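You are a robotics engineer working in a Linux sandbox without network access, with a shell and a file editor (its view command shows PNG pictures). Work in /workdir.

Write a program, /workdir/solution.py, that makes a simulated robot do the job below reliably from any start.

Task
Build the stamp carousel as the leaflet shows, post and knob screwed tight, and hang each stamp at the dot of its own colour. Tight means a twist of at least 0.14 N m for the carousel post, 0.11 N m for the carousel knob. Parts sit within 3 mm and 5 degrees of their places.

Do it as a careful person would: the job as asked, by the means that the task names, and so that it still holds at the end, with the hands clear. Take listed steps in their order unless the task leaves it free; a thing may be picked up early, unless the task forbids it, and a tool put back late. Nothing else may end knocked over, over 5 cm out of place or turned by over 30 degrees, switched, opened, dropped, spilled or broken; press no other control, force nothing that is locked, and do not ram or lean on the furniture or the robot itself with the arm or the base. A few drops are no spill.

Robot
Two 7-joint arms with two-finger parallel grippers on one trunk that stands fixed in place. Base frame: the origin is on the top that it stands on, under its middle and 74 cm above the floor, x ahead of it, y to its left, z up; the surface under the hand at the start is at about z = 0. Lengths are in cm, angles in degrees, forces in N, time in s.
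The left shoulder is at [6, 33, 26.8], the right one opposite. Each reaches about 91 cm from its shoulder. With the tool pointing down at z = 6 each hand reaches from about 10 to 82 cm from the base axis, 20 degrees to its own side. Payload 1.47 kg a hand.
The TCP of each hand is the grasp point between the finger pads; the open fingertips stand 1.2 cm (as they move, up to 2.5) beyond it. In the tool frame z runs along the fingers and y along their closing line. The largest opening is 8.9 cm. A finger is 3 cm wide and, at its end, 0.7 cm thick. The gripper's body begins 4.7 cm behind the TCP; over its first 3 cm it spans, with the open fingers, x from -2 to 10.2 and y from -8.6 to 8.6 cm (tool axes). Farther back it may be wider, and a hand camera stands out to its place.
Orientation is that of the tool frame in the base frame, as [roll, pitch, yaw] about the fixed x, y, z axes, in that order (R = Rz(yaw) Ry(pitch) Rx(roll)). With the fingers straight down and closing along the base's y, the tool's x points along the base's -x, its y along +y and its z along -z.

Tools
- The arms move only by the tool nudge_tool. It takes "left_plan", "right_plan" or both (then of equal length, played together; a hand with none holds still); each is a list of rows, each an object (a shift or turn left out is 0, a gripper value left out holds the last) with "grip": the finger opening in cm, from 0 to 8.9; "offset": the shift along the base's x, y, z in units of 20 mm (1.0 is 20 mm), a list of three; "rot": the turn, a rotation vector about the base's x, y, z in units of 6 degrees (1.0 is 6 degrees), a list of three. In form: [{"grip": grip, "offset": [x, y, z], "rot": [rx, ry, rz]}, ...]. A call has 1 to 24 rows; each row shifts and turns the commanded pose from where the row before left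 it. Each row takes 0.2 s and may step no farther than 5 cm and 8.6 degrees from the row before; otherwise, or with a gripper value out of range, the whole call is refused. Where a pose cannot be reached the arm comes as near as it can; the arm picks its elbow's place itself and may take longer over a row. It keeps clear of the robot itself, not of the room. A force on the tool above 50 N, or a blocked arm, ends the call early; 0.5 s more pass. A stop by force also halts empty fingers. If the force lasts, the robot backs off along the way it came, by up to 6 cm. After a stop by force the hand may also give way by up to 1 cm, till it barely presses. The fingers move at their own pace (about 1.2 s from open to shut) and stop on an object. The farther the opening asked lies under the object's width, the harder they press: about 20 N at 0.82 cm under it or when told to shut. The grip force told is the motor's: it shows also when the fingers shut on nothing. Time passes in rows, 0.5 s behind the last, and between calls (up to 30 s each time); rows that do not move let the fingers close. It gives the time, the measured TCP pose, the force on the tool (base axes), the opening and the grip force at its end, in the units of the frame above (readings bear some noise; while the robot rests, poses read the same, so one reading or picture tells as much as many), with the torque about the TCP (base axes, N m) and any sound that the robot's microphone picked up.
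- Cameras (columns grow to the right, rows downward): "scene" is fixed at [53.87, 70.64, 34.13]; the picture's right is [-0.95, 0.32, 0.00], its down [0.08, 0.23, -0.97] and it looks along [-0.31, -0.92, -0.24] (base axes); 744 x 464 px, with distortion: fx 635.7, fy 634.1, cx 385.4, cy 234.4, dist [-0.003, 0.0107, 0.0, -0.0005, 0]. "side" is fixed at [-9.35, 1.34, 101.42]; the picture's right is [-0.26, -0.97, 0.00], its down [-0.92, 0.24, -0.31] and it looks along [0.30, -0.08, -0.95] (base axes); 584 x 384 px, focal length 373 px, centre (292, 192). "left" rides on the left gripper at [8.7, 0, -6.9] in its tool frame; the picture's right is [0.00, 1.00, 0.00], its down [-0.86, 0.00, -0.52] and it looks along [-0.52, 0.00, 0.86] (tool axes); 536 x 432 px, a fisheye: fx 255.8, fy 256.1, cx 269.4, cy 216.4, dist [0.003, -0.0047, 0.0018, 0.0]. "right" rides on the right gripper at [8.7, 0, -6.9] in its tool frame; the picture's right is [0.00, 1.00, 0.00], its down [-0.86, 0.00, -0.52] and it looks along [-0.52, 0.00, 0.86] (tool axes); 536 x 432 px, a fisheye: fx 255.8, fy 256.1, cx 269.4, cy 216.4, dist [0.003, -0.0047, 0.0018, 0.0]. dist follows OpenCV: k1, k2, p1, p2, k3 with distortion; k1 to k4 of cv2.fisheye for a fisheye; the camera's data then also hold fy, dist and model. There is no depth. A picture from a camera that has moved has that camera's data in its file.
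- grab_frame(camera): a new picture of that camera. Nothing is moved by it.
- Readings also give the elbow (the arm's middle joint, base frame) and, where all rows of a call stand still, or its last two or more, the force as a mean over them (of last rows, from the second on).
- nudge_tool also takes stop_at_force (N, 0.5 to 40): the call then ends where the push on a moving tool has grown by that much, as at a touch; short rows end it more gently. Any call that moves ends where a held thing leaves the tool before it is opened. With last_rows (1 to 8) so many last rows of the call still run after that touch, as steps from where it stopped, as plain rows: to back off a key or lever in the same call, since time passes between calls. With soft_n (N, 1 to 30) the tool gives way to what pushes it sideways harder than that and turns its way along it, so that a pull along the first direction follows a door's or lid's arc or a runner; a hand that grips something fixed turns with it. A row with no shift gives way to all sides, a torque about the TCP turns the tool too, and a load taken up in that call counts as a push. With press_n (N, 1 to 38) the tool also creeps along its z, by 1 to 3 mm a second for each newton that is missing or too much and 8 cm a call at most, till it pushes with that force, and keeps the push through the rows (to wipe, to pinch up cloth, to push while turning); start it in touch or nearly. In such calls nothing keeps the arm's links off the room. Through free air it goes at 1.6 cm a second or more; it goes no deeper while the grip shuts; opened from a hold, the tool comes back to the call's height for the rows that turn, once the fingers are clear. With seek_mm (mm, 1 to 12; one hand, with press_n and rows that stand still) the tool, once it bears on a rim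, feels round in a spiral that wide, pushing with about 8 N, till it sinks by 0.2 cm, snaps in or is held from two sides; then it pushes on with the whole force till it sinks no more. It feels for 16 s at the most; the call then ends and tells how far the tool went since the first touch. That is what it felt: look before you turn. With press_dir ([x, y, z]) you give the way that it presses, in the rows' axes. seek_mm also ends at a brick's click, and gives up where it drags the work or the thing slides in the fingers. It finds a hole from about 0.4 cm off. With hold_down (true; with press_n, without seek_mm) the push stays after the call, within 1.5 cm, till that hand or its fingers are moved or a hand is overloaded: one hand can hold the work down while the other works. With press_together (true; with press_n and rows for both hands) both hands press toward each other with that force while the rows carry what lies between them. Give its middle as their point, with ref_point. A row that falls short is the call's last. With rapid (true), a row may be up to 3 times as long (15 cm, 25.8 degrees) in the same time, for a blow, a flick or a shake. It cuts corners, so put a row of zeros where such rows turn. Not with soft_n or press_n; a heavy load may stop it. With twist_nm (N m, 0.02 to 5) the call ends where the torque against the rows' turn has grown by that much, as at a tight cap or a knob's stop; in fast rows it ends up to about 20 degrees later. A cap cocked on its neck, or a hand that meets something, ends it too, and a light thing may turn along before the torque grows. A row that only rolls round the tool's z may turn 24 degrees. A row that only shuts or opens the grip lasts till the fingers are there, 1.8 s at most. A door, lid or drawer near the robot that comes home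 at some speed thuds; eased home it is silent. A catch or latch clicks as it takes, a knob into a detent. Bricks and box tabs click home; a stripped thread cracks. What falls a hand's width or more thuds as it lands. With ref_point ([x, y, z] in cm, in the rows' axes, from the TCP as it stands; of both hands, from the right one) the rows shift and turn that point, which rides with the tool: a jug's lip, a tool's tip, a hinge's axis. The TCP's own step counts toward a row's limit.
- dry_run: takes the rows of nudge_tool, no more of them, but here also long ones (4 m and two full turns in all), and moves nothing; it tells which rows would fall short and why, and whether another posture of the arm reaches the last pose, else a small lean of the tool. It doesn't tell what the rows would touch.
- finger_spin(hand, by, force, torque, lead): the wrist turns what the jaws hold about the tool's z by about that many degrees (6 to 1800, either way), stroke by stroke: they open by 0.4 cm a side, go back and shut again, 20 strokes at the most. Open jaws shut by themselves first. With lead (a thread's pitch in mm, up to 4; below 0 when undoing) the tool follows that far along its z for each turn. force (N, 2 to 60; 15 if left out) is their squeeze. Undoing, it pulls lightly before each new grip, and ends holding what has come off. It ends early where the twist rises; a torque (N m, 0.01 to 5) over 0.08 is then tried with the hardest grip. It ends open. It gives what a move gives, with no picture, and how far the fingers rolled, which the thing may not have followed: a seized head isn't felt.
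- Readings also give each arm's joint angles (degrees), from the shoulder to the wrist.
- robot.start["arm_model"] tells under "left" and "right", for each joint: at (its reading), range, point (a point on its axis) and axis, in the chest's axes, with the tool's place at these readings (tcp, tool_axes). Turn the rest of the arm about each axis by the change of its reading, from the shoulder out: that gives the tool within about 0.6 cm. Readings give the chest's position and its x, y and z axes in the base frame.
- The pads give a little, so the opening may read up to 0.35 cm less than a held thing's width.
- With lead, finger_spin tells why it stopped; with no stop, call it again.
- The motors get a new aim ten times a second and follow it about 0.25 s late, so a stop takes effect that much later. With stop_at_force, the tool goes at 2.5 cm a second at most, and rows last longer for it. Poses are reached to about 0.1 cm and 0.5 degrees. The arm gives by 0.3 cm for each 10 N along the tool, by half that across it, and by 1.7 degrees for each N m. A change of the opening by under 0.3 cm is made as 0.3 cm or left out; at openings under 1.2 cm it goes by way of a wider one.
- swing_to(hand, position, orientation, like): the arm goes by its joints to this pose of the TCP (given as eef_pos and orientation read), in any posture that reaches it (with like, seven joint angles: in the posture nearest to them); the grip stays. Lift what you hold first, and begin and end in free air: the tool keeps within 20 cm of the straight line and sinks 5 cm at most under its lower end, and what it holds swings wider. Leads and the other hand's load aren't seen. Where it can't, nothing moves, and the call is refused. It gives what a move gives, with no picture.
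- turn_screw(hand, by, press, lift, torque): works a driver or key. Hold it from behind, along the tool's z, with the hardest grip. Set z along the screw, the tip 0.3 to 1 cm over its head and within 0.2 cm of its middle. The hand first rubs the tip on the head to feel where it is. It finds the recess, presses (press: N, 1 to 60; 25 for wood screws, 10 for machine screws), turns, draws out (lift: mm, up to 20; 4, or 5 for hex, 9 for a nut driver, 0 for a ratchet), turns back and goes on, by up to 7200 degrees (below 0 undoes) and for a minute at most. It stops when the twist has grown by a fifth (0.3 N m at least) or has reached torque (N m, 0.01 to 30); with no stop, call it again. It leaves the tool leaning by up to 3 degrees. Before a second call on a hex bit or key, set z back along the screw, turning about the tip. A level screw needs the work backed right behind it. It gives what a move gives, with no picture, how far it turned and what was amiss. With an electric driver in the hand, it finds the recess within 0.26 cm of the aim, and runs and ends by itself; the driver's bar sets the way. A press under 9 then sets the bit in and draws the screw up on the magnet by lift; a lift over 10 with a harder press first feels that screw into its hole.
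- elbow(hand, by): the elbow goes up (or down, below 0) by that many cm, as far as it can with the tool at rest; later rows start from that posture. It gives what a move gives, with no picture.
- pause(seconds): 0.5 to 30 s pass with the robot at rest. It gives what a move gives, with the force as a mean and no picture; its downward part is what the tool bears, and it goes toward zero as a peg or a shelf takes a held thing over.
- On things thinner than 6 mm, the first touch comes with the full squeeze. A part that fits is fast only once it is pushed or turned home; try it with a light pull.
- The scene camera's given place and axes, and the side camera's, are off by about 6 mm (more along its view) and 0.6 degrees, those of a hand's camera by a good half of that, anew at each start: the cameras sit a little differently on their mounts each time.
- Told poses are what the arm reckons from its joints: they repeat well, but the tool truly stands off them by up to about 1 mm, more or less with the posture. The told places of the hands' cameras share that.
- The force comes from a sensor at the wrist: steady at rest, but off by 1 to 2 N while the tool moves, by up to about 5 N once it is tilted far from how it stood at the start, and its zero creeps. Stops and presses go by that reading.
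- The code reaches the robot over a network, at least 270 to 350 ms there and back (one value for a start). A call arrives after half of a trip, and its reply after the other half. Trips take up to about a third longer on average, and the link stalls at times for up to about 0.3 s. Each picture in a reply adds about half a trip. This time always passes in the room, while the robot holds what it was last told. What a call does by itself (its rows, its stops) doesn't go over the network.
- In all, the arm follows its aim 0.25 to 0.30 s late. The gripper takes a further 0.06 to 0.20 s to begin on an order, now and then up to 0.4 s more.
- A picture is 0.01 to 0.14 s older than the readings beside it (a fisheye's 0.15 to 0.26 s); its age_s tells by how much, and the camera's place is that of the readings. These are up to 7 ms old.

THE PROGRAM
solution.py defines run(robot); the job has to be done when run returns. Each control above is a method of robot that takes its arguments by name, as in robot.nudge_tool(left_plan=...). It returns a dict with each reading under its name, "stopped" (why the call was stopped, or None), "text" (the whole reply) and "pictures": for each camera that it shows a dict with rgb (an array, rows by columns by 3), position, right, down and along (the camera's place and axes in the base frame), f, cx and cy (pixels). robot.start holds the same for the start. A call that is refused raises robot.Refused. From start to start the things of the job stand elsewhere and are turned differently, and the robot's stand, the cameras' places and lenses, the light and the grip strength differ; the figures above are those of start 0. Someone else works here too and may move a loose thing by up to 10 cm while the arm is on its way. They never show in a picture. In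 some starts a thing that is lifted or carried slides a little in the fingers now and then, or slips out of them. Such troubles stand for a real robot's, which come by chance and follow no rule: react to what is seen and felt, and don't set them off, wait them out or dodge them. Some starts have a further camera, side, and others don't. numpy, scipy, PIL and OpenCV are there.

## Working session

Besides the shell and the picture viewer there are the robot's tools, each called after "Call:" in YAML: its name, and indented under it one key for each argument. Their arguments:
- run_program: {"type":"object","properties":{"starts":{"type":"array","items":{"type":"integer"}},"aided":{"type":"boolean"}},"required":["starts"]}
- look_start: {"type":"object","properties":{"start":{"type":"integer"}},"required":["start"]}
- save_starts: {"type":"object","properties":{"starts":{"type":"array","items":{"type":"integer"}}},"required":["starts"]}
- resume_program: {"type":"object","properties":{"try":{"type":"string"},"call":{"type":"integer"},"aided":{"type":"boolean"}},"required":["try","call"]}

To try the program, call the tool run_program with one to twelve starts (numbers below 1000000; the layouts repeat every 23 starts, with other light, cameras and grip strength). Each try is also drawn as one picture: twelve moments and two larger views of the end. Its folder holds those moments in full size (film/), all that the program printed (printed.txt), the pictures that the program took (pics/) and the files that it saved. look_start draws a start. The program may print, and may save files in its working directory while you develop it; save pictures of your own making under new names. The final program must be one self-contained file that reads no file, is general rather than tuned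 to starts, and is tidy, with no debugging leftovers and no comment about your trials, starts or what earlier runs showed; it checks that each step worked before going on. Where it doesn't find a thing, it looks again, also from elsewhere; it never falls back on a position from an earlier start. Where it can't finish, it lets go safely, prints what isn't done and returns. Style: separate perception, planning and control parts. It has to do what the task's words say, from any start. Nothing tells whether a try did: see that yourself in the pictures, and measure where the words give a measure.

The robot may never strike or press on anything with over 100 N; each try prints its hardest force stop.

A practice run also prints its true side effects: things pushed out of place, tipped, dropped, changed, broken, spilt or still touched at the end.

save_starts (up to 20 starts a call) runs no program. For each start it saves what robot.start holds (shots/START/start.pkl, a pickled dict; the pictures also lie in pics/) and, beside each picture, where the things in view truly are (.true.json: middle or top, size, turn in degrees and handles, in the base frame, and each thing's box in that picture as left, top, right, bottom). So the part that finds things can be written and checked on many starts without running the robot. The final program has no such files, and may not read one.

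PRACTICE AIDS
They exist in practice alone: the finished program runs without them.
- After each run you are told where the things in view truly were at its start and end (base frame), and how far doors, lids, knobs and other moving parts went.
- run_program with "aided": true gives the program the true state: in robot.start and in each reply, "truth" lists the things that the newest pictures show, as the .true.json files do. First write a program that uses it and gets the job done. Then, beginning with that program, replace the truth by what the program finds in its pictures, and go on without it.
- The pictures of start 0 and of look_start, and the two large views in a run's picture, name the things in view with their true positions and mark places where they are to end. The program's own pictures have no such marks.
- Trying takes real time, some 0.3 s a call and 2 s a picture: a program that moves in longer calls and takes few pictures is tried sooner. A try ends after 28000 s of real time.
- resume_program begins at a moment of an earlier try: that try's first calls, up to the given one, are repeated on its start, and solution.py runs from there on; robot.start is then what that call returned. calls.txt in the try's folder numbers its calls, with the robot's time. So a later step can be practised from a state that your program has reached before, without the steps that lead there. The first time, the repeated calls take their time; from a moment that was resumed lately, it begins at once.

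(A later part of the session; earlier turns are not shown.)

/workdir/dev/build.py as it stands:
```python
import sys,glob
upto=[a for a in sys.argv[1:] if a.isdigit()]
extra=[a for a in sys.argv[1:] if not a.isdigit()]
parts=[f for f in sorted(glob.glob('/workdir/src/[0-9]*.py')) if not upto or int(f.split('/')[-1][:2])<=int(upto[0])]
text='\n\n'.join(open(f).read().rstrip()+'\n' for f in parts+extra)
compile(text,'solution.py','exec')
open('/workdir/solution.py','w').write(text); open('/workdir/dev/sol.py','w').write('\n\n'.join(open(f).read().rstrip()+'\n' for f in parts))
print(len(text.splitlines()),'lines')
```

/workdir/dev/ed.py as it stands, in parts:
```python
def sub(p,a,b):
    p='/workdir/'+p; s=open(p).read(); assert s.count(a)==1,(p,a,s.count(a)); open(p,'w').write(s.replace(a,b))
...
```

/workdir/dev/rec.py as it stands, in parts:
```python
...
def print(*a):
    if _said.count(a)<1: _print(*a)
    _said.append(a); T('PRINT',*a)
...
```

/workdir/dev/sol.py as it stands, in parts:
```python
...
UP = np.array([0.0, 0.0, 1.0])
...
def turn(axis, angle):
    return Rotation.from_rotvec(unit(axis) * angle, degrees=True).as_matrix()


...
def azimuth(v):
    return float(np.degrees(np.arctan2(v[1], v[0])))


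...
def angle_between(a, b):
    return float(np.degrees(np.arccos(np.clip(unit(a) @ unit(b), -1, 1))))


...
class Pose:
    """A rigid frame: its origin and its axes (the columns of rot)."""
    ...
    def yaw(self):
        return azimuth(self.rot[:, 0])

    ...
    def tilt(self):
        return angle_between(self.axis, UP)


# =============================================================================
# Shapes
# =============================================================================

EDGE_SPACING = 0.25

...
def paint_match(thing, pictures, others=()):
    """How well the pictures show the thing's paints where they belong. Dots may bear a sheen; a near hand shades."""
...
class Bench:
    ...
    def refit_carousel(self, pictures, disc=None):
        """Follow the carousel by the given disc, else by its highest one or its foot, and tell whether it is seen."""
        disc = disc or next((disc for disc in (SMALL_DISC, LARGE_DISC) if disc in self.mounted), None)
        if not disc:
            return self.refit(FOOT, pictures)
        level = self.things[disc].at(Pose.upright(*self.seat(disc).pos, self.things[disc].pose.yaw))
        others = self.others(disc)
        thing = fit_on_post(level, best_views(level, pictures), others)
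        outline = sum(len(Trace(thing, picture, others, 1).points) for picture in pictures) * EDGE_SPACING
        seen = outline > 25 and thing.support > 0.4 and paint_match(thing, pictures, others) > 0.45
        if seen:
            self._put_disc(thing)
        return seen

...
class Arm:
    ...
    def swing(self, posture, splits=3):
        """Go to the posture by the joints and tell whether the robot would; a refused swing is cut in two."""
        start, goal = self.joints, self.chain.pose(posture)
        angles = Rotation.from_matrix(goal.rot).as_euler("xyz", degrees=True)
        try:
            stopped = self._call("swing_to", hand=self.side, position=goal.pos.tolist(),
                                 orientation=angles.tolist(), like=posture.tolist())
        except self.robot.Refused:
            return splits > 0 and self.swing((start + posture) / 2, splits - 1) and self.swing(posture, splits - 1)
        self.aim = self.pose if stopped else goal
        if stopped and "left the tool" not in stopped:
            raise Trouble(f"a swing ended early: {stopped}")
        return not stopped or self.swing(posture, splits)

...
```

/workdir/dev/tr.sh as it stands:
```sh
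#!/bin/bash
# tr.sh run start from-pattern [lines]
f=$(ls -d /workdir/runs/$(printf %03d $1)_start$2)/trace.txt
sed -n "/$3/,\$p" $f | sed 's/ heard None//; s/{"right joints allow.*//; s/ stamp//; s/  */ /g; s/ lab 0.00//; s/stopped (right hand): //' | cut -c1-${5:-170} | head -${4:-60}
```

```bash
cd /workdir/dev && cat > e.py <<'EOF'
from ed import *
sub('src/30_bench.py',"""        seen = outline > 25 and thing.support > 0.4 and paint_match(thing, pictures, others) > 0.45
""","""        seen = outline > 25 and thing.support > (0.4 if paint_match(thing, pictures, others) > 0.45 else 0.52)
""")
sub('src/00_head.py',"""        return angle_between(self.axis, UP)
""","""        return angle_between(self.axis, UP)

    @property
    def angles(self):
        \"\"\"Roll, pitch and yaw.\"\"\"
        rest = turn(UP, -self.yaw) @ self.rot
        return [azimuth((rest[1, 1], -rest[1, 2])), azimuth((rest[0, 0], -rest[2, 0])), self.yaw]
""")
sub('src/60_arm.py',"""        angles = Rotation.from_matrix(goal.rot).as_euler("xyz", degrees=True)
""","")
sub('src/60_arm.py',"orientation=angles.tolist()","orientation=goal.angles")
EOF
python3 e.py && cd .. && python3 dev/build.py dev/rec.py && cd dev && python3 - <<'EOF'
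from sol import *
w=0
for i in range(3000):
    a=np.random.uniform(-180,180,3)
    if i%3==0: a[1]=np.random.choice([90,-90])
    R=Rotation.from_euler('xyz',a,degrees=True).as_matrix()
    w=max(w,abs(Rotation.from_euler('xyz',Pose(UP,R).angles,degrees=True).as_matrix()-R).max())
print(w)
EOF
cat rec.py | head -120
```

```text
2633 lines
8.049116928532385e-16
import sys, pickle, time, traceback, io
_LOG=open('trace.txt','w',buffering=1)
def T(*a): _LOG.write('[%d] '%len(REC.calls)+' '.join(str(x) for x in a)+'\n')
_print=print
_said=[]
def print(*a):
    if _said.count(a)<1: _print(*a)
    _said.append(a); T('PRINT',*a)
np.set_printoptions(precision=2,suppress=True,linewidth=200)
LIMIT=1500
class Recorder:
    def __init__(s, robot):
        s._r=robot; s.start=robot.start; s.Refused=robot.Refused; s.calls=[]; s.notes=[]
    def __getattr__(s,name):
        f=getattr(s._r,name)
        def call(**kw):
            if len(s.calls)>LIMIT: raise RuntimeError('call budget')
            try: r=f(**kw)
            except s.Refused as e:
                s.calls.append((name,kw,{'refused':str(e)})); T('REFUSED',name,str(e)[:120]); raise
            c={k:v for k,v in r.items() if k not in('pictures','text')}; c['pictures']={k:{a:b for a,b in v.items() if a!='rgb'} for k,v in r.get('pictures',{}).items()}
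            s.calls.append((name,kw,c))
            if name=='swing_to' and not r.get('stopped') and np.abs(np.array(r[kw['hand']+'_joint angles'])-kw['like']).max()>15: T('DEVIATED',np.round(kw['like']),r[kw['hand']+'_joint angles'])
            if name=='finger_spin' and not r.get('stopped') and r['fingers rolled']<870: T('SPINTEXT',r['text'][-260:].replace('\n',' / '))
            if r.get('stopped') or r.get('heard') or name=='finger_spin' or 'seek_mm' in kw:
                T('  ~',name,'seek' if 'seek_mm' in kw else '',(r.get('stopped') or '')[:70],'heard',r.get('heard'),r.get('right_eef_pos'),r.get('right_contact_force'),{k:v for k,v in c.items() if not k.startswith(('left_','right_','chest','pictures','stopped','truth','heard','right joints','clock'))})
            return r
        return call
    def save(s): pickle.dump(dict(start=s.start,calls=s.calls,notes=s.notes),open('log.pkl','wb'))
def _spy(cls,name,after=None,before=None):
    f=getattr(cls,name)
    def g(self,*a,**k):
        pre=before(self,*a,**k) if before else None
        r=f(self,*a,**k)
        if after: after(self,r,pre,*a,**k)
        return r
    setattr(cls,name,g)
def _P(p): return '%s y%.1f t%.1f'%(p.pos,p.yaw,p.tilt)
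def _note(kind,t): REC.notes.append((len(REC.calls),kind,t.shape.name,t.pose.pos,t.pose.rot))
def _refit(self,r,pre,shape,pics,*a):
    t=self.things[shape]
    if len(pics)<3 or not r: T('refit',shape.name,r,'d',t.pose.pos-pre.pose.pos,'yaw %.1f tilt %.1f sup %.2f paint %.2f lab %.2f'%(wrap(t.pose.yaw-pre.pose.yaw),t.pose.tilt,t.support,paint_match(t,pics,self.others(shape)),t.label)); _note('refit',t)
def _mounted(self,r,pre,shape,pics,*a):
    if shape not in self.things: return
    t=self.things[shape]; d=self.seat(shape).inverse()@t.pose
    T('mounted',shape.name,r,'rel',d(shape.height/2*UP)-shape.height/2*UP,rotvec(d.rot),'sup %.2f paint %.2f'%(t.support,paint_match(t,pics,self.others(shape)))); _note('mounted',t)
_was=lambda self,shape,*a: self.things.get(shape)
_spy(Bench,'refit',_refit,_was); _spy(Bench,'refit_mounted',_mounted,_was)
def _car(self,r,pre,pics,disc=None):
    d=disc or next((d for d in (SMALL_DISC,LARGE_DISC) if d in self.mounted),None)
    if d: _refit(self,r,pre[d],d,pics)
_spy(Bench,'refit_carousel',_car,lambda self,*a: dict(self.things))
_spy(Bench,'take_stock',lambda self,r,pre,*a: (T('stock: missing',[s.name for s in KIT if s not in self.things],'lying',[t.shape.name for t in self.others() if not t.stands],'changed',[(t.shape.name,_P(t.pose)) for t in self.others() if pre and (t.shape not in pre or pose_distance(t.pose,pre[t.shape].pose)>.5)],'leaflet %.1f'%self.room.leaflet.point[0]),[_note('stock',t) for t in self.others()]),lambda self,*a: dict(self.things))
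def _looked(self,pic,pre):
    if self.load:
        d=self.load.pose@pre.pose.inverse(); g=np.array([0,0,PAD_DEPTH])
        T('inhand',self.load.shape.name,'d',d(g)-g,rotvec(d.rot),'sup %.2f'%self.load.support); _note('hand',pic.load[0])
_spy(Hand,'look',_looked,lambda self: self.load)
_spy(Hand,'take',None,lambda self,t,g: T('take',t.shape.name,_P(t.pose),'side %.0f lean %.0f w %.1f exit %d'%(g.pose.yaw,np.degrees(np.arctan2(g.pose.rot[2,0],-g.pose.rot[2,2])),g.width,len(g.exit))))
_spy(Hand,'release',None,lambda self,t,mounted=False: T('release',t.shape.name,'off',self.held().pose.pos-t.pose.pos,'F',self.arm.force))
_spy(Hand,'lower',lambda self,r,pre,h,st: r and T('lower %.2f'%(self.held().pose.pos[2]-SEAT[self.load.shape]),'xy',(self.held().pose.pos-self.bench.seat(self.load.shape).pos)[:2],'F',self.arm.force))
_spy(Hand,'is_caught',lambda self,r,pre: T('caught',r,[c['right_contact_force'] for n,k,c in REC.calls[-5:] if n=='pause']))
_spy(Builder,'work_with',None,lambda self,h: h is not self.hand and T('work with',h.arm.side))
def _state(b): return dict(bench=b.bench,mount=b.hand.mount,load=b.hand.load,way_out=b.hand.way_out,tight=b.tight,stale=b.stale,aim=b.arm.aim,held=b.arm.held_width)
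def _attempt(self,what,*a):
    T('=====',what,'cpu %.0f clock %s'%(time.process_time(),self.arm.reading.get('clock')))
    st=_state(self); st['bench']=dict(vars(self.bench)); st['mount']=self.right.mount.error
    for k in('mount','aim'): st[k]=(st[k].pos,st[k].rot)
    b=st['bench']; st['bench']=dict(things={s.name:(t.pose.pos,t.pose.rot,t.label) for s,t in b['things'].items()},mounted=[s.name for s in b['mounted']],walls=[(w.point,w.facing) for w in b['room'].walls],leaflet=(b['room'].leaflet.point,b['room'].leaflet.facing),clutter=b['clutter'] and vars(b['clutter']))
    st['load']=st['load'] and (st['load'].shape.name,st['load'].pose.pos,st['load'].pose.rot); st['way_out']=[(p.pos,p.rot) for p in st['way_out']]; st['tight']=[s.name for s in st['tight']]
    REC.notes.append((len(REC.calls),'state',what,st))
_spy(Builder,'attempt',None,_attempt)
_spy(Arm,'unload',lambda self,r,pre,*a: T('  wrench . %.3f F'%r,pre-self.force),lambda self,*a: self.force)
_spy(Builder,'straighten',lambda self,r,pre,s: T('straightened',s.name,r))
import resource
_run=run
def run(robot):
    global REC
    REC=r=Recorder(robot); t=time.process_time()
    try: _run(r)
    except RuntimeError as e: print(e)
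    finally: r.save(); T('cpu %.0f s, calls %d, rss %d'%(time.process_time()-t,len(r.calls),resource.getrusage(0).ru_maxrss/1024))
```

Call:
run_program:
  starts: [73,74,75,76,77,78,79,80,81,82]
  aided: false

```text
start 73: the program ran to its end; ended at 1309 s after 531 calls; force stops 0; side effects: none; picture: runs/043_start73/film.png
truly, at the start (base frame, cm): carousel foot middle [36.6, -21.4, 1.4], turned 12.0 degrees; spacer tube middle [17.5, -31.2, 3.1], turned 65.0 degrees; large fork disc middle [38.7, -0.2, 1.1], turned 179.0 degrees; black knob stamp middle [26.5, -1.7, 3.4], turned -72.0 degrees; yellow knob stamp middle [13.8, -0.6, 3.4], turned 74.0 degrees; blue knob stamp middle [26.9, -37.8, 3.4], turned -27.0 degrees; orange knob stamp middle [9.5, -13.8, 3.4], turned 153.0 degrees; white knob stamp middle [27.5, -57.3, 3.4], turned -77.0 degrees; green knob stamp middle [28.9, -44.1, 3.4], turned 163.0 degrees; purple knob stamp middle [15.2, -41.3, 3.4], turned -72.0 degrees; red knob stamp middle [24.4, 4.7, 3.4], turned -111.0 degrees; small fork disc middle [43.7, -36.9, 1.1], turned -92.0 degrees; pink knob stamp middle [26.9, -49.5, 3.1], turned -10.0 degrees; teal knob stamp middle [19.2, -13.9, 3.1], turned 159.0 degrees; brown knob stamp middle [42.0, -50.2, 3.1], turned -92.0 degrees; grey knob stamp middle [24.6, -10.5, 3.1], turned 115.0 degrees
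truly, at the end (base frame, cm): carousel foot middle [36.4, -21.5, 1.4], turned 7.0 degrees; spacer tube middle [36.4, -21.5, 12.9], turned 30.0 degrees; large fork disc middle [36.4, -21.5, 8.7], turned 175.0 degrees; black knob stamp middle [37.0, -15.1, 6.7], turned 175.0 degrees; yellow knob stamp middle [32.3, -16.5, 6.7], turned -139.0 degrees; blue knob stamp middle [30.0, -20.9, 6.7], turned -95.0 degrees; orange knob stamp middle [31.4, -25.6, 6.7], turned -50.0 degrees; white knob stamp middle [35.9, -28.0, 6.7], turned -5.0 degrees; green knob stamp middle [40.6, -26.4, 6.7], turned 40.0 degrees; purple knob stamp middle [42.8, -22.0, 6.7], turned 85.0 degrees; red knob stamp middle [41.5, -17.3, 6.7], turned 129.0 degrees; small fork disc middle [36.4, -21.5, 17.1], turned 176.0 degrees; pink knob stamp middle [36.8, -17.0, 15.4], turned 175.0 degrees; teal knob stamp middle [32.0, -21.1, 15.4], turned -97.0 degrees; brown knob stamp middle [36.1, -25.9, 15.4], turned -5.0 degrees; grey knob stamp middle [40.9, -21.9, 15.4], turned 84.0 degrees
The carousel is built and all stamps hang.

start 74: the program ran to its end; ended at 1650 s after 690 calls; force stops 0; side effects: none; picture: runs/043_start74/film.png
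truly, at the start (base frame, cm): carousel foot middle [35.4, -10.0, 1.4], turned -102.0 degrees; spacer tube middle [46.0, -33.9, 3.1], turned -142.0 degrees; large fork disc middle [41.8, 10.8, 1.1], turned -95.0 degrees; black knob stamp middle [18.0, 3.6, 3.4], turned 9.0 degrees; yellow knob stamp middle [25.4, 11.1, 3.4], turned -150.0 degrees; blue knob stamp middle [22.7, -9.8, 3.4], turned -77.0 degrees; orange knob stamp middle [24.2, 0.9, 3.4], turned 177.0 degrees; white knob stamp middle [28.1, -44.0, 3.4], turned -156.0 degrees; green knob stamp middle [29.6, -27.6, 3.4], turned -94.0 degrees; purple knob stamp middle [22.2, -23.6, 3.4], turned -21.0 degrees; red knob stamp middle [19.2, 20.5, 3.4], turned 53.0 degrees; small fork disc middle [41.4, -24.8, 1.1], turned -90.0 degrees; pink knob stamp middle [28.6, -34.1, 3.1], turned -178.0 degrees; teal knob stamp middle [19.6, -4.3, 3.1], turned -16.0 degrees; brown knob stamp middle [22.5, -39.6, 3.1], turned -86.0 degrees; grey knob stamp middle [12.4, 7.1, 3.1], turned 162.0 degrees
truly, at the end (base frame, cm): carousel foot middle [35.4, -10.0, 1.4], turned -102.0 degrees; spacer tube middle [35.4, -10.1, 12.9], turned -124.0 degrees; large fork disc middle [35.4, -10.0, 8.7], turned -100.0 degrees; black knob stamp middle [29.0, -8.9, 6.7], turned -97.0 degrees; yellow knob stamp middle [30.1, -13.7, 6.7], turned -56.0 degrees; blue knob stamp middle [34.2, -16.5, 6.7], turned -11.0 degrees; orange knob stamp middle [39.1, -15.4, 6.7], turned 35.0 degrees; white knob stamp middle [41.8, -11.2, 6.7], turned 80.0 degrees; green knob stamp middle [40.8, -6.3, 6.7], turned 125.0 degrees; purple knob stamp middle [36.6, -3.6, 6.7], turned 169.0 degrees; red knob stamp middle [31.7, -4.8, 6.7], turned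 -145.0 degrees; small fork disc middle [35.4, -10.1, 17.1], turned -100.0 degrees; pink knob stamp middle [30.9, -9.4, 15.4], turned -101.0 degrees; teal knob stamp middle [34.6, -14.4, 15.4], turned -10.0 degrees; brown knob stamp middle [39.7, -10.8, 15.4], turned 79.0 degrees; grey knob stamp middle [36.2, -5.6, 15.4], turned 169.0 degrees
Trying to screw the post tight: the post does not take the twist.
Trying to hang the black stamp: the part slipped out of the fingers.
Trying to hang the red stamp: the red stamp hangs off its place.
Trying to put the small disc on: the fingers did not find the small disc.
The carousel is built and all stamps hang.

start 75: the program ran to its end; ended at 1423 s after 597 calls; force stops 0; side effects: none; picture: runs/043_start75/film.png
truly, at the start (base frame, cm): carousel foot middle [25.7, -4.2, 1.4], turned -70.0 degrees; spacer tube middle [38.3, 1.0, 3.1], turned -80.0 degrees; large fork disc middle [36.9, 16.8, 1.1], turned 3.0 degrees; black knob stamp middle [19.8, 8.0, 3.4], turned -85.0 degrees; yellow knob stamp middle [8.6, 17.7, 3.4], turned 81.0 degrees; blue knob stamp middle [24.0, -17.1, 3.4], turned 37.0 degrees; orange knob stamp middle [10.9, 6.1, 3.4], turned -47.0 degrees; white knob stamp middle [26.6, -39.6, 3.4], turned -179.0 degrees; green knob stamp middle [39.2, -11.5, 3.4], turned -100.0 degrees; purple knob stamp middle [8.6, -13.1, 3.4], turned -140.0 degrees; red knob stamp middle [16.5, 22.8, 3.4], turned 92.0 degrees; small fork disc middle [43.1, -24.2, 1.1], turned -36.0 degrees; pink knob stamp middle [27.7, -25.3, 3.1], turned -120.0 degrees; teal knob stamp middle [25.4, 7.4, 3.1], turned -88.0 degrees; brown knob stamp middle [13.7, -27.8, 3.1], turned -85.0 degrees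; grey knob stamp middle [16.4, 17.1, 3.1], turned -113.0 degrees
truly, at the end (base frame, cm): carousel foot middle [25.7, -4.3, 1.4], turned -72.0 degrees; spacer tube middle [25.7, -4.3, 12.9], turned -122.0 degrees; large fork disc middle [25.7, -4.3, 8.7], turned 39.0 degrees; black knob stamp middle [29.9, -9.5, 6.7], turned 37.0 degrees; yellow knob stamp middle [32.2, -5.0, 6.7], turned 83.0 degrees; blue knob stamp middle [30.8, -0.3, 6.7], turned 128.0 degrees; orange knob stamp middle [26.3, 2.1, 6.7], turned 174.0 degrees; white knob stamp middle [21.6, 0.7, 6.7], turned -141.0 degrees; green knob stamp middle [19.3, -3.7, 6.7], turned -98.0 degrees; purple knob stamp middle [20.7, -8.3, 6.7], turned -50.0 degrees; red knob stamp middle [25.1, -10.8, 6.7], turned -5.0 degrees; small fork disc middle [25.7, -4.3, 17.1], turned 39.0 degrees; pink knob stamp middle [28.6, -7.8, 15.4], turned 38.0 degrees; teal knob stamp middle [29.3, -1.4, 15.4], turned 129.0 degrees; brown knob stamp middle [22.9, -0.8, 15.4], turned -141.0 degrees; grey knob stamp middle [22.2, -7.1, 15.4], turned -51.0 degrees
Trying to hang the blue stamp: the blue stamp hangs off its place.
Trying to hang the brown stamp: the arm has no free way there.
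The carousel is built and all stamps hang.

start 76: the program ran to its end; ended at 1320 s after 563 calls; force stops 0; side effects: none; picture: runs/043_start76/film.png
truly, at the start (base frame, cm): carousel foot middle [31.1, -24.7, 1.4], turned -91.0 degrees; spacer tube middle [21.1, -16.9, 3.1], turned 14.0 degrees; large fork disc middle [41.5, -4.0, 1.1], turned -93.0 degrees; black knob stamp middle [27.7, -1.8, 3.4], turned -116.0 degrees; yellow knob stamp middle [10.9, 0.5, 3.4], turned -98.0 degrees; blue knob stamp middle [30.4, -34.5, 3.4], turned -92.0 degrees; orange knob stamp middle [8.9, -21.4, 3.4], turned -154.0 degrees; white knob stamp middle [11.2, -45.5, 3.4], turned -83.0 degrees; green knob stamp middle [27.7, -46.4, 3.4], turned -84.0 degrees; purple knob stamp middle [21.7, -35.3, 3.4], turned 61.0 degrees; red knob stamp middle [19.3, -4.9, 3.4], turned -82.0 degrees; small fork disc middle [40.1, -43.5, 1.1], turned 1.0 degrees; pink knob stamp middle [25.5, -40.9, 3.1], turned 7.0 degrees; teal knob stamp middle [16.5, -15.0, 3.1], turned 31.0 degrees; brown knob stamp middle [21.0, -50.9, 3.1], turned -116.0 degrees; grey knob stamp middle [28.4, 4.4, 3.1], turned 40.0 degrees
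truly, at the end (base frame, cm): carousel foot middle [31.1, -24.7, 1.4], turned -94.0 degrees; spacer tube middle [31.1, -24.7, 12.9], turned -8.0 degrees; large fork disc middle [31.1, -24.7, 8.7], turned -123.0 degrees; black knob stamp middle [25.6, -21.1, 6.7], turned -124.0 degrees; yellow knob stamp middle [24.8, -25.9, 6.7], turned -79.0 degrees; blue knob stamp middle [27.5, -30.2, 6.7], turned -33.0 degrees; orange knob stamp middle [32.5, -31.1, 6.7], turned 13.0 degrees; white knob stamp middle [36.6, -28.2, 6.7], turned 59.0 degrees; green knob stamp middle [37.4, -23.4, 6.7], turned 102.0 degrees; purple knob stamp middle [34.7, -19.2, 6.7], turned 147.0 degrees; red knob stamp middle [29.8, -18.4, 6.7], turned -169.0 degrees; small fork disc middle [31.1, -24.7, 17.1], turned -124.0 degrees; pink knob stamp middle [27.4, -22.2, 15.4], turned -124.0 degrees; teal knob stamp middle [28.6, -28.5, 15.4], turned -33.0 degrees; brown knob stamp middle [34.9, -27.1, 15.4], turned 56.0 degrees; grey knob stamp middle [33.7, -20.9, 15.4], turned 147.0 degrees
Trying to hang the orange stamp: the orange stamp hangs off its place.
The carousel is built and all stamps hang.

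start 77: the program ran to its end; ended at 1603 s after 681 calls; force stops 0; side effects: none; picture: runs/043_start77/film.png
truly, at the start (base frame, cm): carousel foot middle [33.4, -11.1, 1.4], turned -86.0 degrees; spacer tube middle [42.4, -8.1, 3.1], turned -37.0 degrees; large fork disc middle [40.9, 6.3, 1.1], turned -87.0 degrees; black knob stamp middle [22.2, 10.3, 3.4], turned -89.0 degrees; yellow knob stamp middle [18.8, 16.9, 3.4], turned -25.0 degrees; blue knob stamp middle [21.4, -15.1, 3.4], turned 145.0 degrees; orange knob stamp middle [16.8, -1.6, 3.4], turned -27.0 degrees; white knob stamp middle [14.3, -39.9, 3.4], turned 38.0 degrees; green knob stamp middle [27.5, -31.8, 3.4], turned -60.0 degrees; purple knob stamp middle [28.2, -24.0, 3.4], turned 170.0 degrees; red knob stamp middle [27.8, 13.4, 3.4], turned 169.0 degrees; small fork disc middle [42.4, -28.6, 1.1], turned -127.0 degrees; pink knob stamp middle [13.8, -24.0, 3.1], turned 51.0 degrees; teal knob stamp middle [23.7, 0.9, 3.1], turned -79.0 degrees; brown knob stamp middle [20.3, -41.5, 3.1], turned -90.0 degrees; grey knob stamp middle [10.7, 3.7, 3.1], turned 137.0 degrees
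truly, at the end (base frame, cm): carousel foot middle [33.5, -11.2, 1.4], turned -86.0 degrees; spacer tube middle [33.5, -11.2, 12.9], turned -44.0 degrees; large fork disc middle [33.5, -11.2, 8.7], turned -107.0 degrees; black knob stamp middle [27.2, -9.2, 6.7], turned -108.0 degrees; yellow knob stamp middle [27.8, -14.3, 6.7], turned -62.0 degrees; blue knob stamp middle [31.6, -17.4, 6.7], turned -16.0 degrees; orange knob stamp middle [36.5, -16.8, 6.7], turned 28.0 degrees; white knob stamp middle [39.7, -13.0, 6.7], turned 74.0 degrees; green knob stamp middle [39.1, -8.1, 6.7], turned 118.0 degrees; purple knob stamp middle [35.3, -5.0, 6.7], turned 164.0 degrees; red knob stamp middle [30.4, -5.4, 6.7], turned -151.0 degrees; small fork disc middle [33.4, -11.2, 17.1], turned -107.0 degrees; pink knob stamp middle [29.1, -9.9, 15.4], turned -107.0 degrees; teal knob stamp middle [32.1, -15.4, 15.4], turned -17.0 degrees; brown knob stamp middle [37.8, -12.4, 15.4], turned 72.0 degrees; grey knob stamp middle [34.8, -6.7, 15.4], turned 163.0 degrees
Trying to put the post on: the post is no longer in its place.
Trying to hang the white stamp: the white stamp is no longer in its place.
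Trying to hang the white stamp: the arm has no free way there.
Trying to hang the pink stamp: the part slipped out of the fingers.
Trying to hang the pink stamp: the arm has no free way there.
The carousel is built and all stamps hang.

start 78: the program ran to its end; ended at 1461 s after 610 calls; force stops 0; side effects: none; picture: runs/043_start78/film.png
truly, at the start (base frame, cm): carousel foot middle [32.3, -9.4, 1.4], turned -97.0 degrees; spacer tube middle [20.7, -5.7, 3.1], turned 77.0 degrees; large fork disc middle [39.5, 7.4, 1.1], turned -88.0 degrees; black knob stamp middle [21.8, 10.7, 3.4], turned -122.0 degrees; yellow knob stamp middle [24.6, 17.5, 3.4], turned 48.0 degrees; blue knob stamp middle [30.2, -21.8, 3.4], turned -81.0 degrees; orange knob stamp middle [17.3, 1.8, 3.4], turned -174.0 degrees; white knob stamp middle [23.1, -23.8, 3.4], turned 159.0 degrees; green knob stamp middle [28.3, -30.5, 3.4], turned -22.0 degrees; purple knob stamp middle [9.5, -15.8, 3.4], turned -160.0 degrees; red knob stamp middle [32.7, 21.0, 3.4], turned 113.0 degrees; small fork disc middle [42.2, -31.9, 1.1], turned -113.0 degrees; pink knob stamp middle [4.5, -18.7, 3.1], turned -96.0 degrees; teal knob stamp middle [27.0, 4.8, 3.1], turned 65.0 degrees; brown knob stamp middle [29.2, -38.4, 3.1], turned 96.0 degrees; grey knob stamp middle [10.5, 4.3, 3.1], turned 169.0 degrees
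truly, at the end (base frame, cm): carousel foot middle [32.3, -9.4, 1.4], turned -98.0 degrees; spacer tube middle [32.4, -9.4, 12.9], turned 62.0 degrees; large fork disc middle [32.3, -9.4, 8.7], turned -79.0 degrees; black knob stamp middle [26.0, -10.7, 6.7], turned -80.0 degrees; yellow knob stamp middle [28.7, -14.8, 6.7], turned -34.0 degrees; blue knob stamp middle [33.6, -15.8, 6.7], turned 10.0 degrees; orange knob stamp middle [37.6, -13.0, 6.7], turned 57.0 degrees; white knob stamp middle [38.7, -8.0, 6.7], turned 102.0 degrees; green knob stamp middle [35.9, -4.0, 6.7], turned 146.0 degrees; purple knob stamp middle [31.0, -3.0, 6.7], turned -169.0 degrees; red knob stamp middle [26.9, -5.7, 6.7], turned -125.0 degrees; small fork disc middle [32.4, -9.4, 17.1], turned -79.0 degrees; pink knob stamp middle [27.9, -10.4, 15.4], turned -78.0 degrees; teal knob stamp middle [33.1, -13.8, 15.4], turned 8.0 degrees; brown knob stamp middle [36.8, -8.6, 15.4], turned 102.0 degrees; grey knob stamp middle [31.6, -5.0, 15.4], turned -168.0 degrees
Trying to hang the orange stamp: the orange stamp hangs off its place.
Trying to hang the pink stamp: the arm has no free way there.
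The carousel is built and all stamps hang.

start 79: the program ran to its end; ended at 1450 s after 601 calls; force stops 0; side effects: none; picture: runs/043_start79/film.png
truly, at the start (base frame, cm): carousel foot middle [27.6, -4.4, 1.4], turned 176.0 degrees; spacer tube middle [39.4, -8.9, 3.1], turned -141.0 degrees; large fork disc middle [38.2, 16.4, 1.1], turned -82.0 degrees; black knob stamp middle [24.8, 14.2, 3.4], turned -162.0 degrees; yellow knob stamp middle [13.8, 15.1, 3.4], turned 14.0 degrees; blue knob stamp middle [32.4, -15.6, 3.4], turned -136.0 degrees; orange knob stamp middle [10.8, -5.9, 3.4], turned -99.0 degrees; white knob stamp middle [5.8, -23.4, 3.4], turned 48.0 degrees; green knob stamp middle [30.4, -21.9, 3.4], turned 105.0 degrees; purple knob stamp middle [24.9, -26.0, 3.4], turned -16.0 degrees; red knob stamp middle [22.8, 23.6, 3.4], turned 130.0 degrees; small fork disc middle [43.6, -23.5, 1.1], turned 95.0 degrees; pink knob stamp middle [16.8, -11.8, 3.1], turned -47.0 degrees; teal knob stamp middle [19.4, 5.7, 3.1], turned -78.0 degrees; brown knob stamp middle [18.9, -34.4, 3.1], turned 162.0 degrees; grey knob stamp middle [9.6, 2.7, 3.1], turned 124.0 degrees
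truly, at the end (base frame, cm): carousel foot middle [27.6, -4.4, 1.4], turned 176.0 degrees; spacer tube middle [27.6, -4.5, 12.9], turned -164.0 degrees; large fork disc middle [27.6, -4.5, 8.7], turned -140.0 degrees; black knob stamp middle [23.5, 0.5, 6.7], turned -141.0 degrees; yellow knob stamp middle [21.1, -4.0, 6.7], turned -95.0 degrees; blue knob stamp middle [22.5, -8.7, 6.7], turned -50.0 degrees; orange knob stamp middle [27.1, -10.9, 6.7], turned -5.0 degrees; white knob stamp middle [31.8, -9.4, 6.7], turned 40.0 degrees; green knob stamp middle [34.0, -5.1, 6.7], turned 85.0 degrees; purple knob stamp middle [32.6, -0.3, 6.7], turned 130.0 degrees; red knob stamp middle [28.2, 1.9, 6.7], turned 176.0 degrees; small fork disc middle [27.7, -4.4, 17.1], turned -140.0 degrees; pink knob stamp middle [24.7, -1.1, 15.4], turned -141.0 degrees; teal knob stamp middle [24.3, -7.4, 15.4], turned -51.0 degrees; brown knob stamp middle [30.7, -8.0, 15.4], turned 37.0 degrees; grey knob stamp middle [31.2, -1.6, 15.4], turned 130.0 degrees
Trying to hang the white stamp: the arm has no free way there.
Trying to hang the green stamp: the green stamp hangs off its place.
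The carousel is built and all stamps hang.

start 80: the program ran to its end; ended at 1486 s after 603 calls; force stops 0; side effects: none; picture: runs/043_start80/film.png
truly, at the start (base frame, cm): carousel foot middle [28.8, -32.9, 1.4], turned -95.0 degrees; spacer tube middle [24.6, -42.8, 3.1], turned 116.0 degrees; large fork disc middle [41.8, -13.8, 1.1], turned -91.0 degrees; black knob stamp middle [27.0, -7.8, 3.4], turned -162.0 degrees; yellow knob stamp middle [14.0, -18.5, 3.4], turned -93.0 degrees; blue knob stamp middle [39.6, -43.7, 3.4], turned -71.0 degrees; orange knob stamp middle [13.7, -24.4, 3.4], turned 109.0 degrees; white knob stamp middle [7.3, -55.7, 3.4], turned 70.0 degrees; green knob stamp middle [26.7, -57.1, 3.4], turned -59.0 degrees; purple knob stamp middle [13.1, -42.1, 3.4], turned -41.0 degrees; red knob stamp middle [42.6, -0.7, 3.4], turned -59.0 degrees; small fork disc middle [43.9, -57.6, 1.1], turned 72.0 degrees; pink knob stamp middle [19.4, -48.8, 3.1], turned -170.0 degrees; teal knob stamp middle [28.1, -21.5, 3.1], turned -79.0 degrees; brown knob stamp middle [24.6, -63.5, 3.1], turned 163.0 degrees; grey knob stamp middle [24.4, -14.3, 3.1], turned -113.0 degrees
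truly, at the end (base frame, cm): carousel foot middle [28.8, -32.9, 1.4], turned -95.0 degrees; spacer tube middle [28.8, -32.9, 12.9], turned 90.0 degrees; large fork disc middle [28.8, -32.9, 8.7], turned -64.0 degrees; black knob stamp middle [23.0, -35.8, 6.7], turned -64.0 degrees; yellow knob stamp middle [26.8, -39.1, 6.7], turned -20.0 degrees; blue knob stamp middle [31.8, -38.6, 6.7], turned 26.0 degrees; orange knob stamp middle [35.0, -35.0, 6.7], turned 72.0 degrees; white knob stamp middle [34.6, -30.0, 6.7], turned 117.0 degrees; green knob stamp middle [30.9, -26.7, 6.7], turned 161.0 degrees; purple knob stamp middle [26.0, -27.1, 6.7], turned -154.0 degrees; red knob stamp middle [22.7, -30.8, 6.7], turned -109.0 degrees; small fork disc middle [28.9, -32.9, 17.1], turned -64.0 degrees; pink knob stamp middle [24.9, -34.9, 15.4], turned -64.0 degrees; teal knob stamp middle [30.9, -36.8, 15.4], turned 25.0 degrees; brown knob stamp middle [32.9, -30.9, 15.4], turned 116.0 degrees; grey knob stamp middle [26.9, -28.9, 15.4], turned -154.0 degrees
Trying to hang the purple stamp: the purple stamp hangs off its place.
The carousel is built and all stamps hang.

start 81: the program ran to its end; ended at 1571 s after 652 calls; force stops 0; side effects: none; picture: runs/043_start81/film.png
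truly, at the start (base frame, cm): carousel foot middle [32.0, -16.2, 1.4], turned -97.0 degrees; spacer tube middle [14.4, -26.0, 3.1], turned -174.0 degrees; large fork disc middle [42.8, 0.8, 1.1], turned -100.0 degrees; black knob stamp middle [29.5, 6.7, 3.4], turned -83.0 degrees; yellow knob stamp middle [8.1, 8.8, 3.4], turned 137.0 degrees; blue knob stamp middle [34.4, -32.7, 3.4], turned -164.0 degrees; orange knob stamp middle [22.4, 2.5, 3.4], turned -58.0 degrees; white knob stamp middle [7.6, -42.5, 3.4], turned 144.0 degrees; green knob stamp middle [19.2, -39.9, 3.4], turned -79.0 degrees; purple knob stamp middle [13.6, -12.0, 3.4], turned -97.0 degrees; red knob stamp middle [20.8, 14.3, 3.4], turned 132.0 degrees; small fork disc middle [38.5, -45.7, 1.1], turned 35.0 degrees; pink knob stamp middle [19.2, -32.3, 3.1], turned -123.0 degrees; teal knob stamp middle [21.7, -15.9, 3.1], turned 161.0 degrees; brown knob stamp middle [13.7, -46.0, 3.1], turned 79.0 degrees; grey knob stamp middle [10.8, -1.6, 3.1], turned 176.0 degrees
truly, at the end (base frame, cm): carousel foot middle [31.9, -16.3, 1.4], turned -96.0 degrees; spacer tube middle [31.9, -16.3, 12.9], turned -134.0 degrees; large fork disc middle [31.9, -16.3, 8.7], turned -120.0 degrees; black knob stamp middle [26.3, -13.2, 6.7], turned -120.0 degrees; yellow knob stamp middle [25.5, -18.1, 6.7], turned -77.0 degrees; blue knob stamp middle [28.6, -22.1, 6.7], turned -30.0 degrees; orange knob stamp middle [33.6, -22.7, 6.7], turned 15.0 degrees; white knob stamp middle [37.4, -19.6, 6.7], turned 61.0 degrees; green knob stamp middle [38.1, -14.7, 6.7], turned 107.0 degrees; purple knob stamp middle [35.0, -10.7, 6.7], turned 148.0 degrees; red knob stamp middle [30.1, -10.1, 6.7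], turned -165.0 degrees; small fork disc middle [31.9, -16.4, 17.1], turned -120.0 degrees; pink knob stamp middle [28.0, -14.2, 15.4], turned -121.0 degrees; teal knob stamp middle [29.6, -20.2, 15.4], turned -32.0 degrees; brown knob stamp middle [35.8, -18.6, 15.4], turned 63.0 degrees; grey knob stamp middle [34.1, -12.5, 15.4], turned 148.0 degrees
Trying to hang the white stamp: the arm has no free way there.
Trying to hang the orange stamp: the orange stamp hangs off its place.
The carousel is built and all stamps hang.

start 82: the program ran to its end; ended at 1359 s after 586 calls; force stops 0; side effects: none; picture: runs/043_start82/film.png
truly, at the start (base frame, cm): carousel foot middle [33.2, -13.5, 1.4], turned 177.0 degrees; spacer tube middle [35.5, -43.8, 3.1], turned -60.0 degrees; large fork disc middle [40.5, 3.9, 1.1], turned -92.0 degrees; black knob stamp middle [26.8, 4.5, 3.4], turned 6.0 degrees; yellow knob stamp middle [20.4, 12.0, 3.4], turned -120.0 degrees; blue knob stamp middle [22.2, -13.7, 3.4], turned 30.0 degrees; orange knob stamp middle [15.0, -6.6, 3.4], turned -32.0 degrees; white knob stamp middle [9.2, -44.7, 3.4], turned -52.0 degrees; green knob stamp middle [25.8, -25.1, 3.4], turned -20.0 degrees; purple knob stamp middle [7.3, -17.6, 3.4], turned 171.0 degrees; red knob stamp middle [42.9, 16.9, 3.4], turned 164.0 degrees; small fork disc middle [41.7, -33.2, 1.1], turned -86.0 degrees; pink knob stamp middle [20.4, -42.9, 3.1], turned 173.0 degrees; teal knob stamp middle [23.9, -3.7, 3.1], turned -105.0 degrees; brown knob stamp middle [19.6, -34.0, 3.1], turned 151.0 degrees; grey knob stamp middle [10.0, 3.0, 3.1], turned -108.0 degrees
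truly, at the end (base frame, cm): carousel foot middle [33.2, -13.5, 1.4], turned 175.0 degrees; spacer tube middle [33.2, -13.5, 12.9], turned -22.0 degrees; large fork disc middle [33.2, -13.5, 8.7], turned -121.0 degrees; black knob stamp middle [27.7, -10.1, 6.7], turned -121.0 degrees; yellow knob stamp middle [26.9, -15.0, 6.7], turned -76.0 degrees; blue knob stamp middle [29.9, -19.1, 6.7], turned -30.0 degrees; orange knob stamp middle [34.8, -19.8, 6.7], turned 14.0 degrees; white knob stamp middle [38.8, -16.9, 6.7], turned 58.0 degrees; green knob stamp middle [39.5, -11.9, 6.7], turned 103.0 degrees; purple knob stamp middle [36.6, -7.9, 6.7], turned 149.0 degrees; red knob stamp middle [31.6, -7.2, 6.7], turned -165.0 degrees; small fork disc middle [33.2, -13.5, 17.1], turned -122.0 degrees; pink knob stamp middle [29.4, -11.2, 15.4], turned -122.0 degrees; teal knob stamp middle [30.8, -17.3, 15.4], turned -32.0 degrees; brown knob stamp middle [36.9, -15.9, 15.4], turned 56.0 degrees; grey knob stamp middle [35.5, -9.7, 15.4], turned 147.0 degrees
Trying to hang the white stamp: the arm has no free way there.
Trying to hang the pink stamp: the pink stamp hangs off its place.
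The carousel is built and all stamps hang.
```

```bash
cd /workdir && cat runs/043_start74/printed.txt | cut -c1-200; ls runs | tail -12; dev/tr.sh 43 74 "put the post" 50 200; for s in 73 74 75 76 77 78 79 80 81 82; do echo $s $(grep -o "wrench . [0-9.-]*" runs/043_start$s/trace.txt | cut -d' ' -f3) $(grep -c "rose to the torque" runs/043_start$s/trace.txt) $(grep -c crack runs/043_start$s/trace.txt); done
```

```text
Trying to screw the post tight: the post does not take the twist.
Trying to hang the black stamp: the part slipped out of the fingers.
Trying to hang the red stamp: the red stamp hangs off its place.
Trying to put the small disc on: the fingers did not find the small disc.
The carousel is built and all stamps hang.
042_start71
042_start72
043_start73
043_start74
043_start75
043_start76
043_start77
043_start78
043_start79
043_start80
043_start81
043_start82
[33] ===== put the post on cpu 32 clock 62.0
[37] refit post True d [-0.02 0.07 0. ] yaw 0.0 tilt 0.0 sup 0.56 paint 1.00
[37] take post [47.61 -7.74 1.2 ] y-0.0 t0.0 side 180 lean 0 w 1.0 exit 1
[44] inhand post d [ 0. 0.03 -0.11] [ 0.02 -0.22 -0. ] sup 0.61
[44] refit foot True d [ 0.01 0.06 -0. ] yaw 0.0 tilt 0.0 sup 0.91 paint 1.08
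[52] ~ nudge_tool stopped in row 12 (right hand): the force on the tool changed by as mu [35.45, -10.1, 15.71] [-0.6, 0.0, 0.3] {}
[52] lower 0.62 xy [ 0.01 -0.03] F [-0.6 0. 0.3]
[58] caught True [[0.2, -2.7, -2.3], [0.3, 3.8, -3.0]]
[58] release post off [ 0.03 -0.01 0.61] F [ 0.4 1.2 -3. ]
[59] ===== screw the post tight cpu 34 clock 140.8
[60] ~ finger_spin [35.43, -10.11, 15.44] [-0.2, -0.1, 0.7] {'fingers rolled': 900.0, 'strokes': 6}
[61] ~ finger_spin the twist at the wrist rose to the torque asked for [35.43, -10.1, 15.19] [0.0, 0.3, 0.8] {'fingers rolled': 569.0, 'strokes': 6}
[67] refit foot True d [-0.13 0.04 -0. ] yaw 0.0 tilt 0.0 sup 0.79 paint 1.08
[75] wrench . 0.099 F [ 1.6 1. -0.3]
[81] wrench . 0.120 F [-1.4 2.6 0. ]
[87] wrench . 0.166 F [-0.3 3.1 0. ]
[93] wrench . 0.156 F [-0.4 3.2 0.3]
[99] wrench . 0.082 F [1.2 3.7 0.2]
[105] wrench . 0.064 F [1.8 2.5 0. ]
[111] wrench . 0.058 F [ 0.1 2.5 -0.3]
[117] wrench . 0.116 F [-0.8 3.4 0.4]
[118] PRINT Trying to screw the post tight: the post does not take the twist.
[124] refit foot True d [ 0.12 -0.12 -0. ] yaw 0.0 tilt 0.0 sup 0.94 paint 0.96
[128] ~ finger_spin the twist at the wrist rose to the torque asked for [35.39, -10.1, 15.06] [-0.5, 0.3, 0.7] {'fingers rolled': 227.0, 'strokes': 5}
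[134] refit foot True d [ 0.1 -0.04 -0. ] yaw 0.0 tilt 0.0 sup 0.91 paint 1.08
[142] wrench . 0.214 F [-3. -2.9 1.4]
[143] ===== put the large disc on cpu 35 clock 418.6
[148] refit large disc True d [0.01 0.06 0. ] yaw 0.0 tilt 0.0 sup 0.54 paint 1.05
[148] take large disc [41.86 10.75 0. ] y-95.5 t0.0 side -135 lean 40 w 2.4 exit 1
[156] inhand large disc d [0.05 0.03 0.04] [ 0.09 -0.03 -0.09] sup 0.62
[156] refit foot True d [-0.13 0.01 -0. ] yaw 0.0 tilt 0.0 sup 0.97 paint 1.08
[163] ~ nudge_tool stopped in row 13 (right hand): the force on the tool changed by as mu [35.67, -10.56, 11.06] [0.0, 1.0, 1.5] {}
[163] lower 0.09 xy [0.01 0.05] F [0. 1. 1.5]
[163] release large disc off [0.01 0.05 0.09] F [0. 1. 1.5]
[167] refit large disc True d [0.02 0.03 0.02] yaw 0.0 tilt 0.5 sup 0.58 paint 1.06
[167] ===== inspect the discs cpu 38 clock 474.5
[187] ===== hang the blue cpu 39 clock 508.4
[191] refit blue True d [0.07 0. 0. ] yaw 1.2 tilt 0.0 sup 0.57 paint 1.06 lab 0.45
[194] refit blue True d [0.01 0.04 0. ] yaw -0.7 tilt 0.0 sup 0.64 paint 1.08 lab 0.77
[194] take blue [22.85 -9.87 0. ] y-167.3 t0.0 side -15 lean 0 w 2.2 exit 1
[202] inhand blue d [-0. 0.03 -0.01] [0.04 0.58 0.48] sup 0.64
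[202] refit large disc True d [-0.01 0.04 -0.03] yaw -0.1 tilt 0.3 sup 0.72 paint 1.04
[205] release blue off [ 0.03 0. -0.01] F [-0.3 -0.4 0.7]
[209] refit large disc True d [ 0.02 0.03 -0.03] yaw 0.1 tilt 0.5 sup 0.62 paint 1.05
[209] mounted blue True rel [0.12 0.03 0. ] [-0.84 0.74 -0.6 ] sup 0.71 paint 1.04
[209] ===== hang the purple cpu 42 clock 555.0
[212] refit purple True d [-0.1 0.03 0. ] yaw 0.2 tilt 0.0 sup 0.70 paint 1.07 lab 0.84
[212] take purple [ 22.1 -23.7 0. ] y-110.5 t0.0 side 75 lean -20 w 2.2 exit 1
[220] inhand purple d [-0.02 0. -0.05] [0.35 0.54 0.5 ] sup 0.58
[220] refit large disc True d [ 0.03 -0.05 0.05] yaw 0.1 tilt 0.1 sup 0.68 paint 1.04
73 0.138 0.184 2 0
74 0.099 0.120 0.166 0.156 0.082 0.064 0.058 0.116 0.214 3 0
75 0.101 0.165 0.177 0.166 0.251 2 0
76 0.152 0.194 2 0
77 0.206 2 0
78 0.172 0.177 0.175 0.044 0.186 2 0
79 0.152 0.116 0.228 2 0
80 0.160 0.123 0.166 0.187 2 0
81 0.094 0.149 0.182 2 0
82 0.069 0.167 0.202 2 0
```

```bash
cd /workdir; grep -n -i "collar\|POST" src/10_kit.py
```

```text
181:POST = Shape("post", [Lathe("steel", (1.2, 0.0), (1.2, 5.8)), Lathe("steel", (0.48, 5.6), (0.48, 16.35)),
185:COLLAR = Handle(2.6, 2.4, (-46, -54, 66))
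198:KIT = [FOOT, PEG_PLATE, POST, LARGE_DISC, SMALL_DISC, *DISC_OF, SPACER, KNOB]
201:SEAT = {POST: 1.8, LARGE_DISC: 7.6, SPACER: 9.8, SMALL_DISC: 16.0, KNOB: 18.3}
202:TIP = {shape: FOOT.height if shape is POST else SEAT[POST] + POST.height for shape in SEAT}
```

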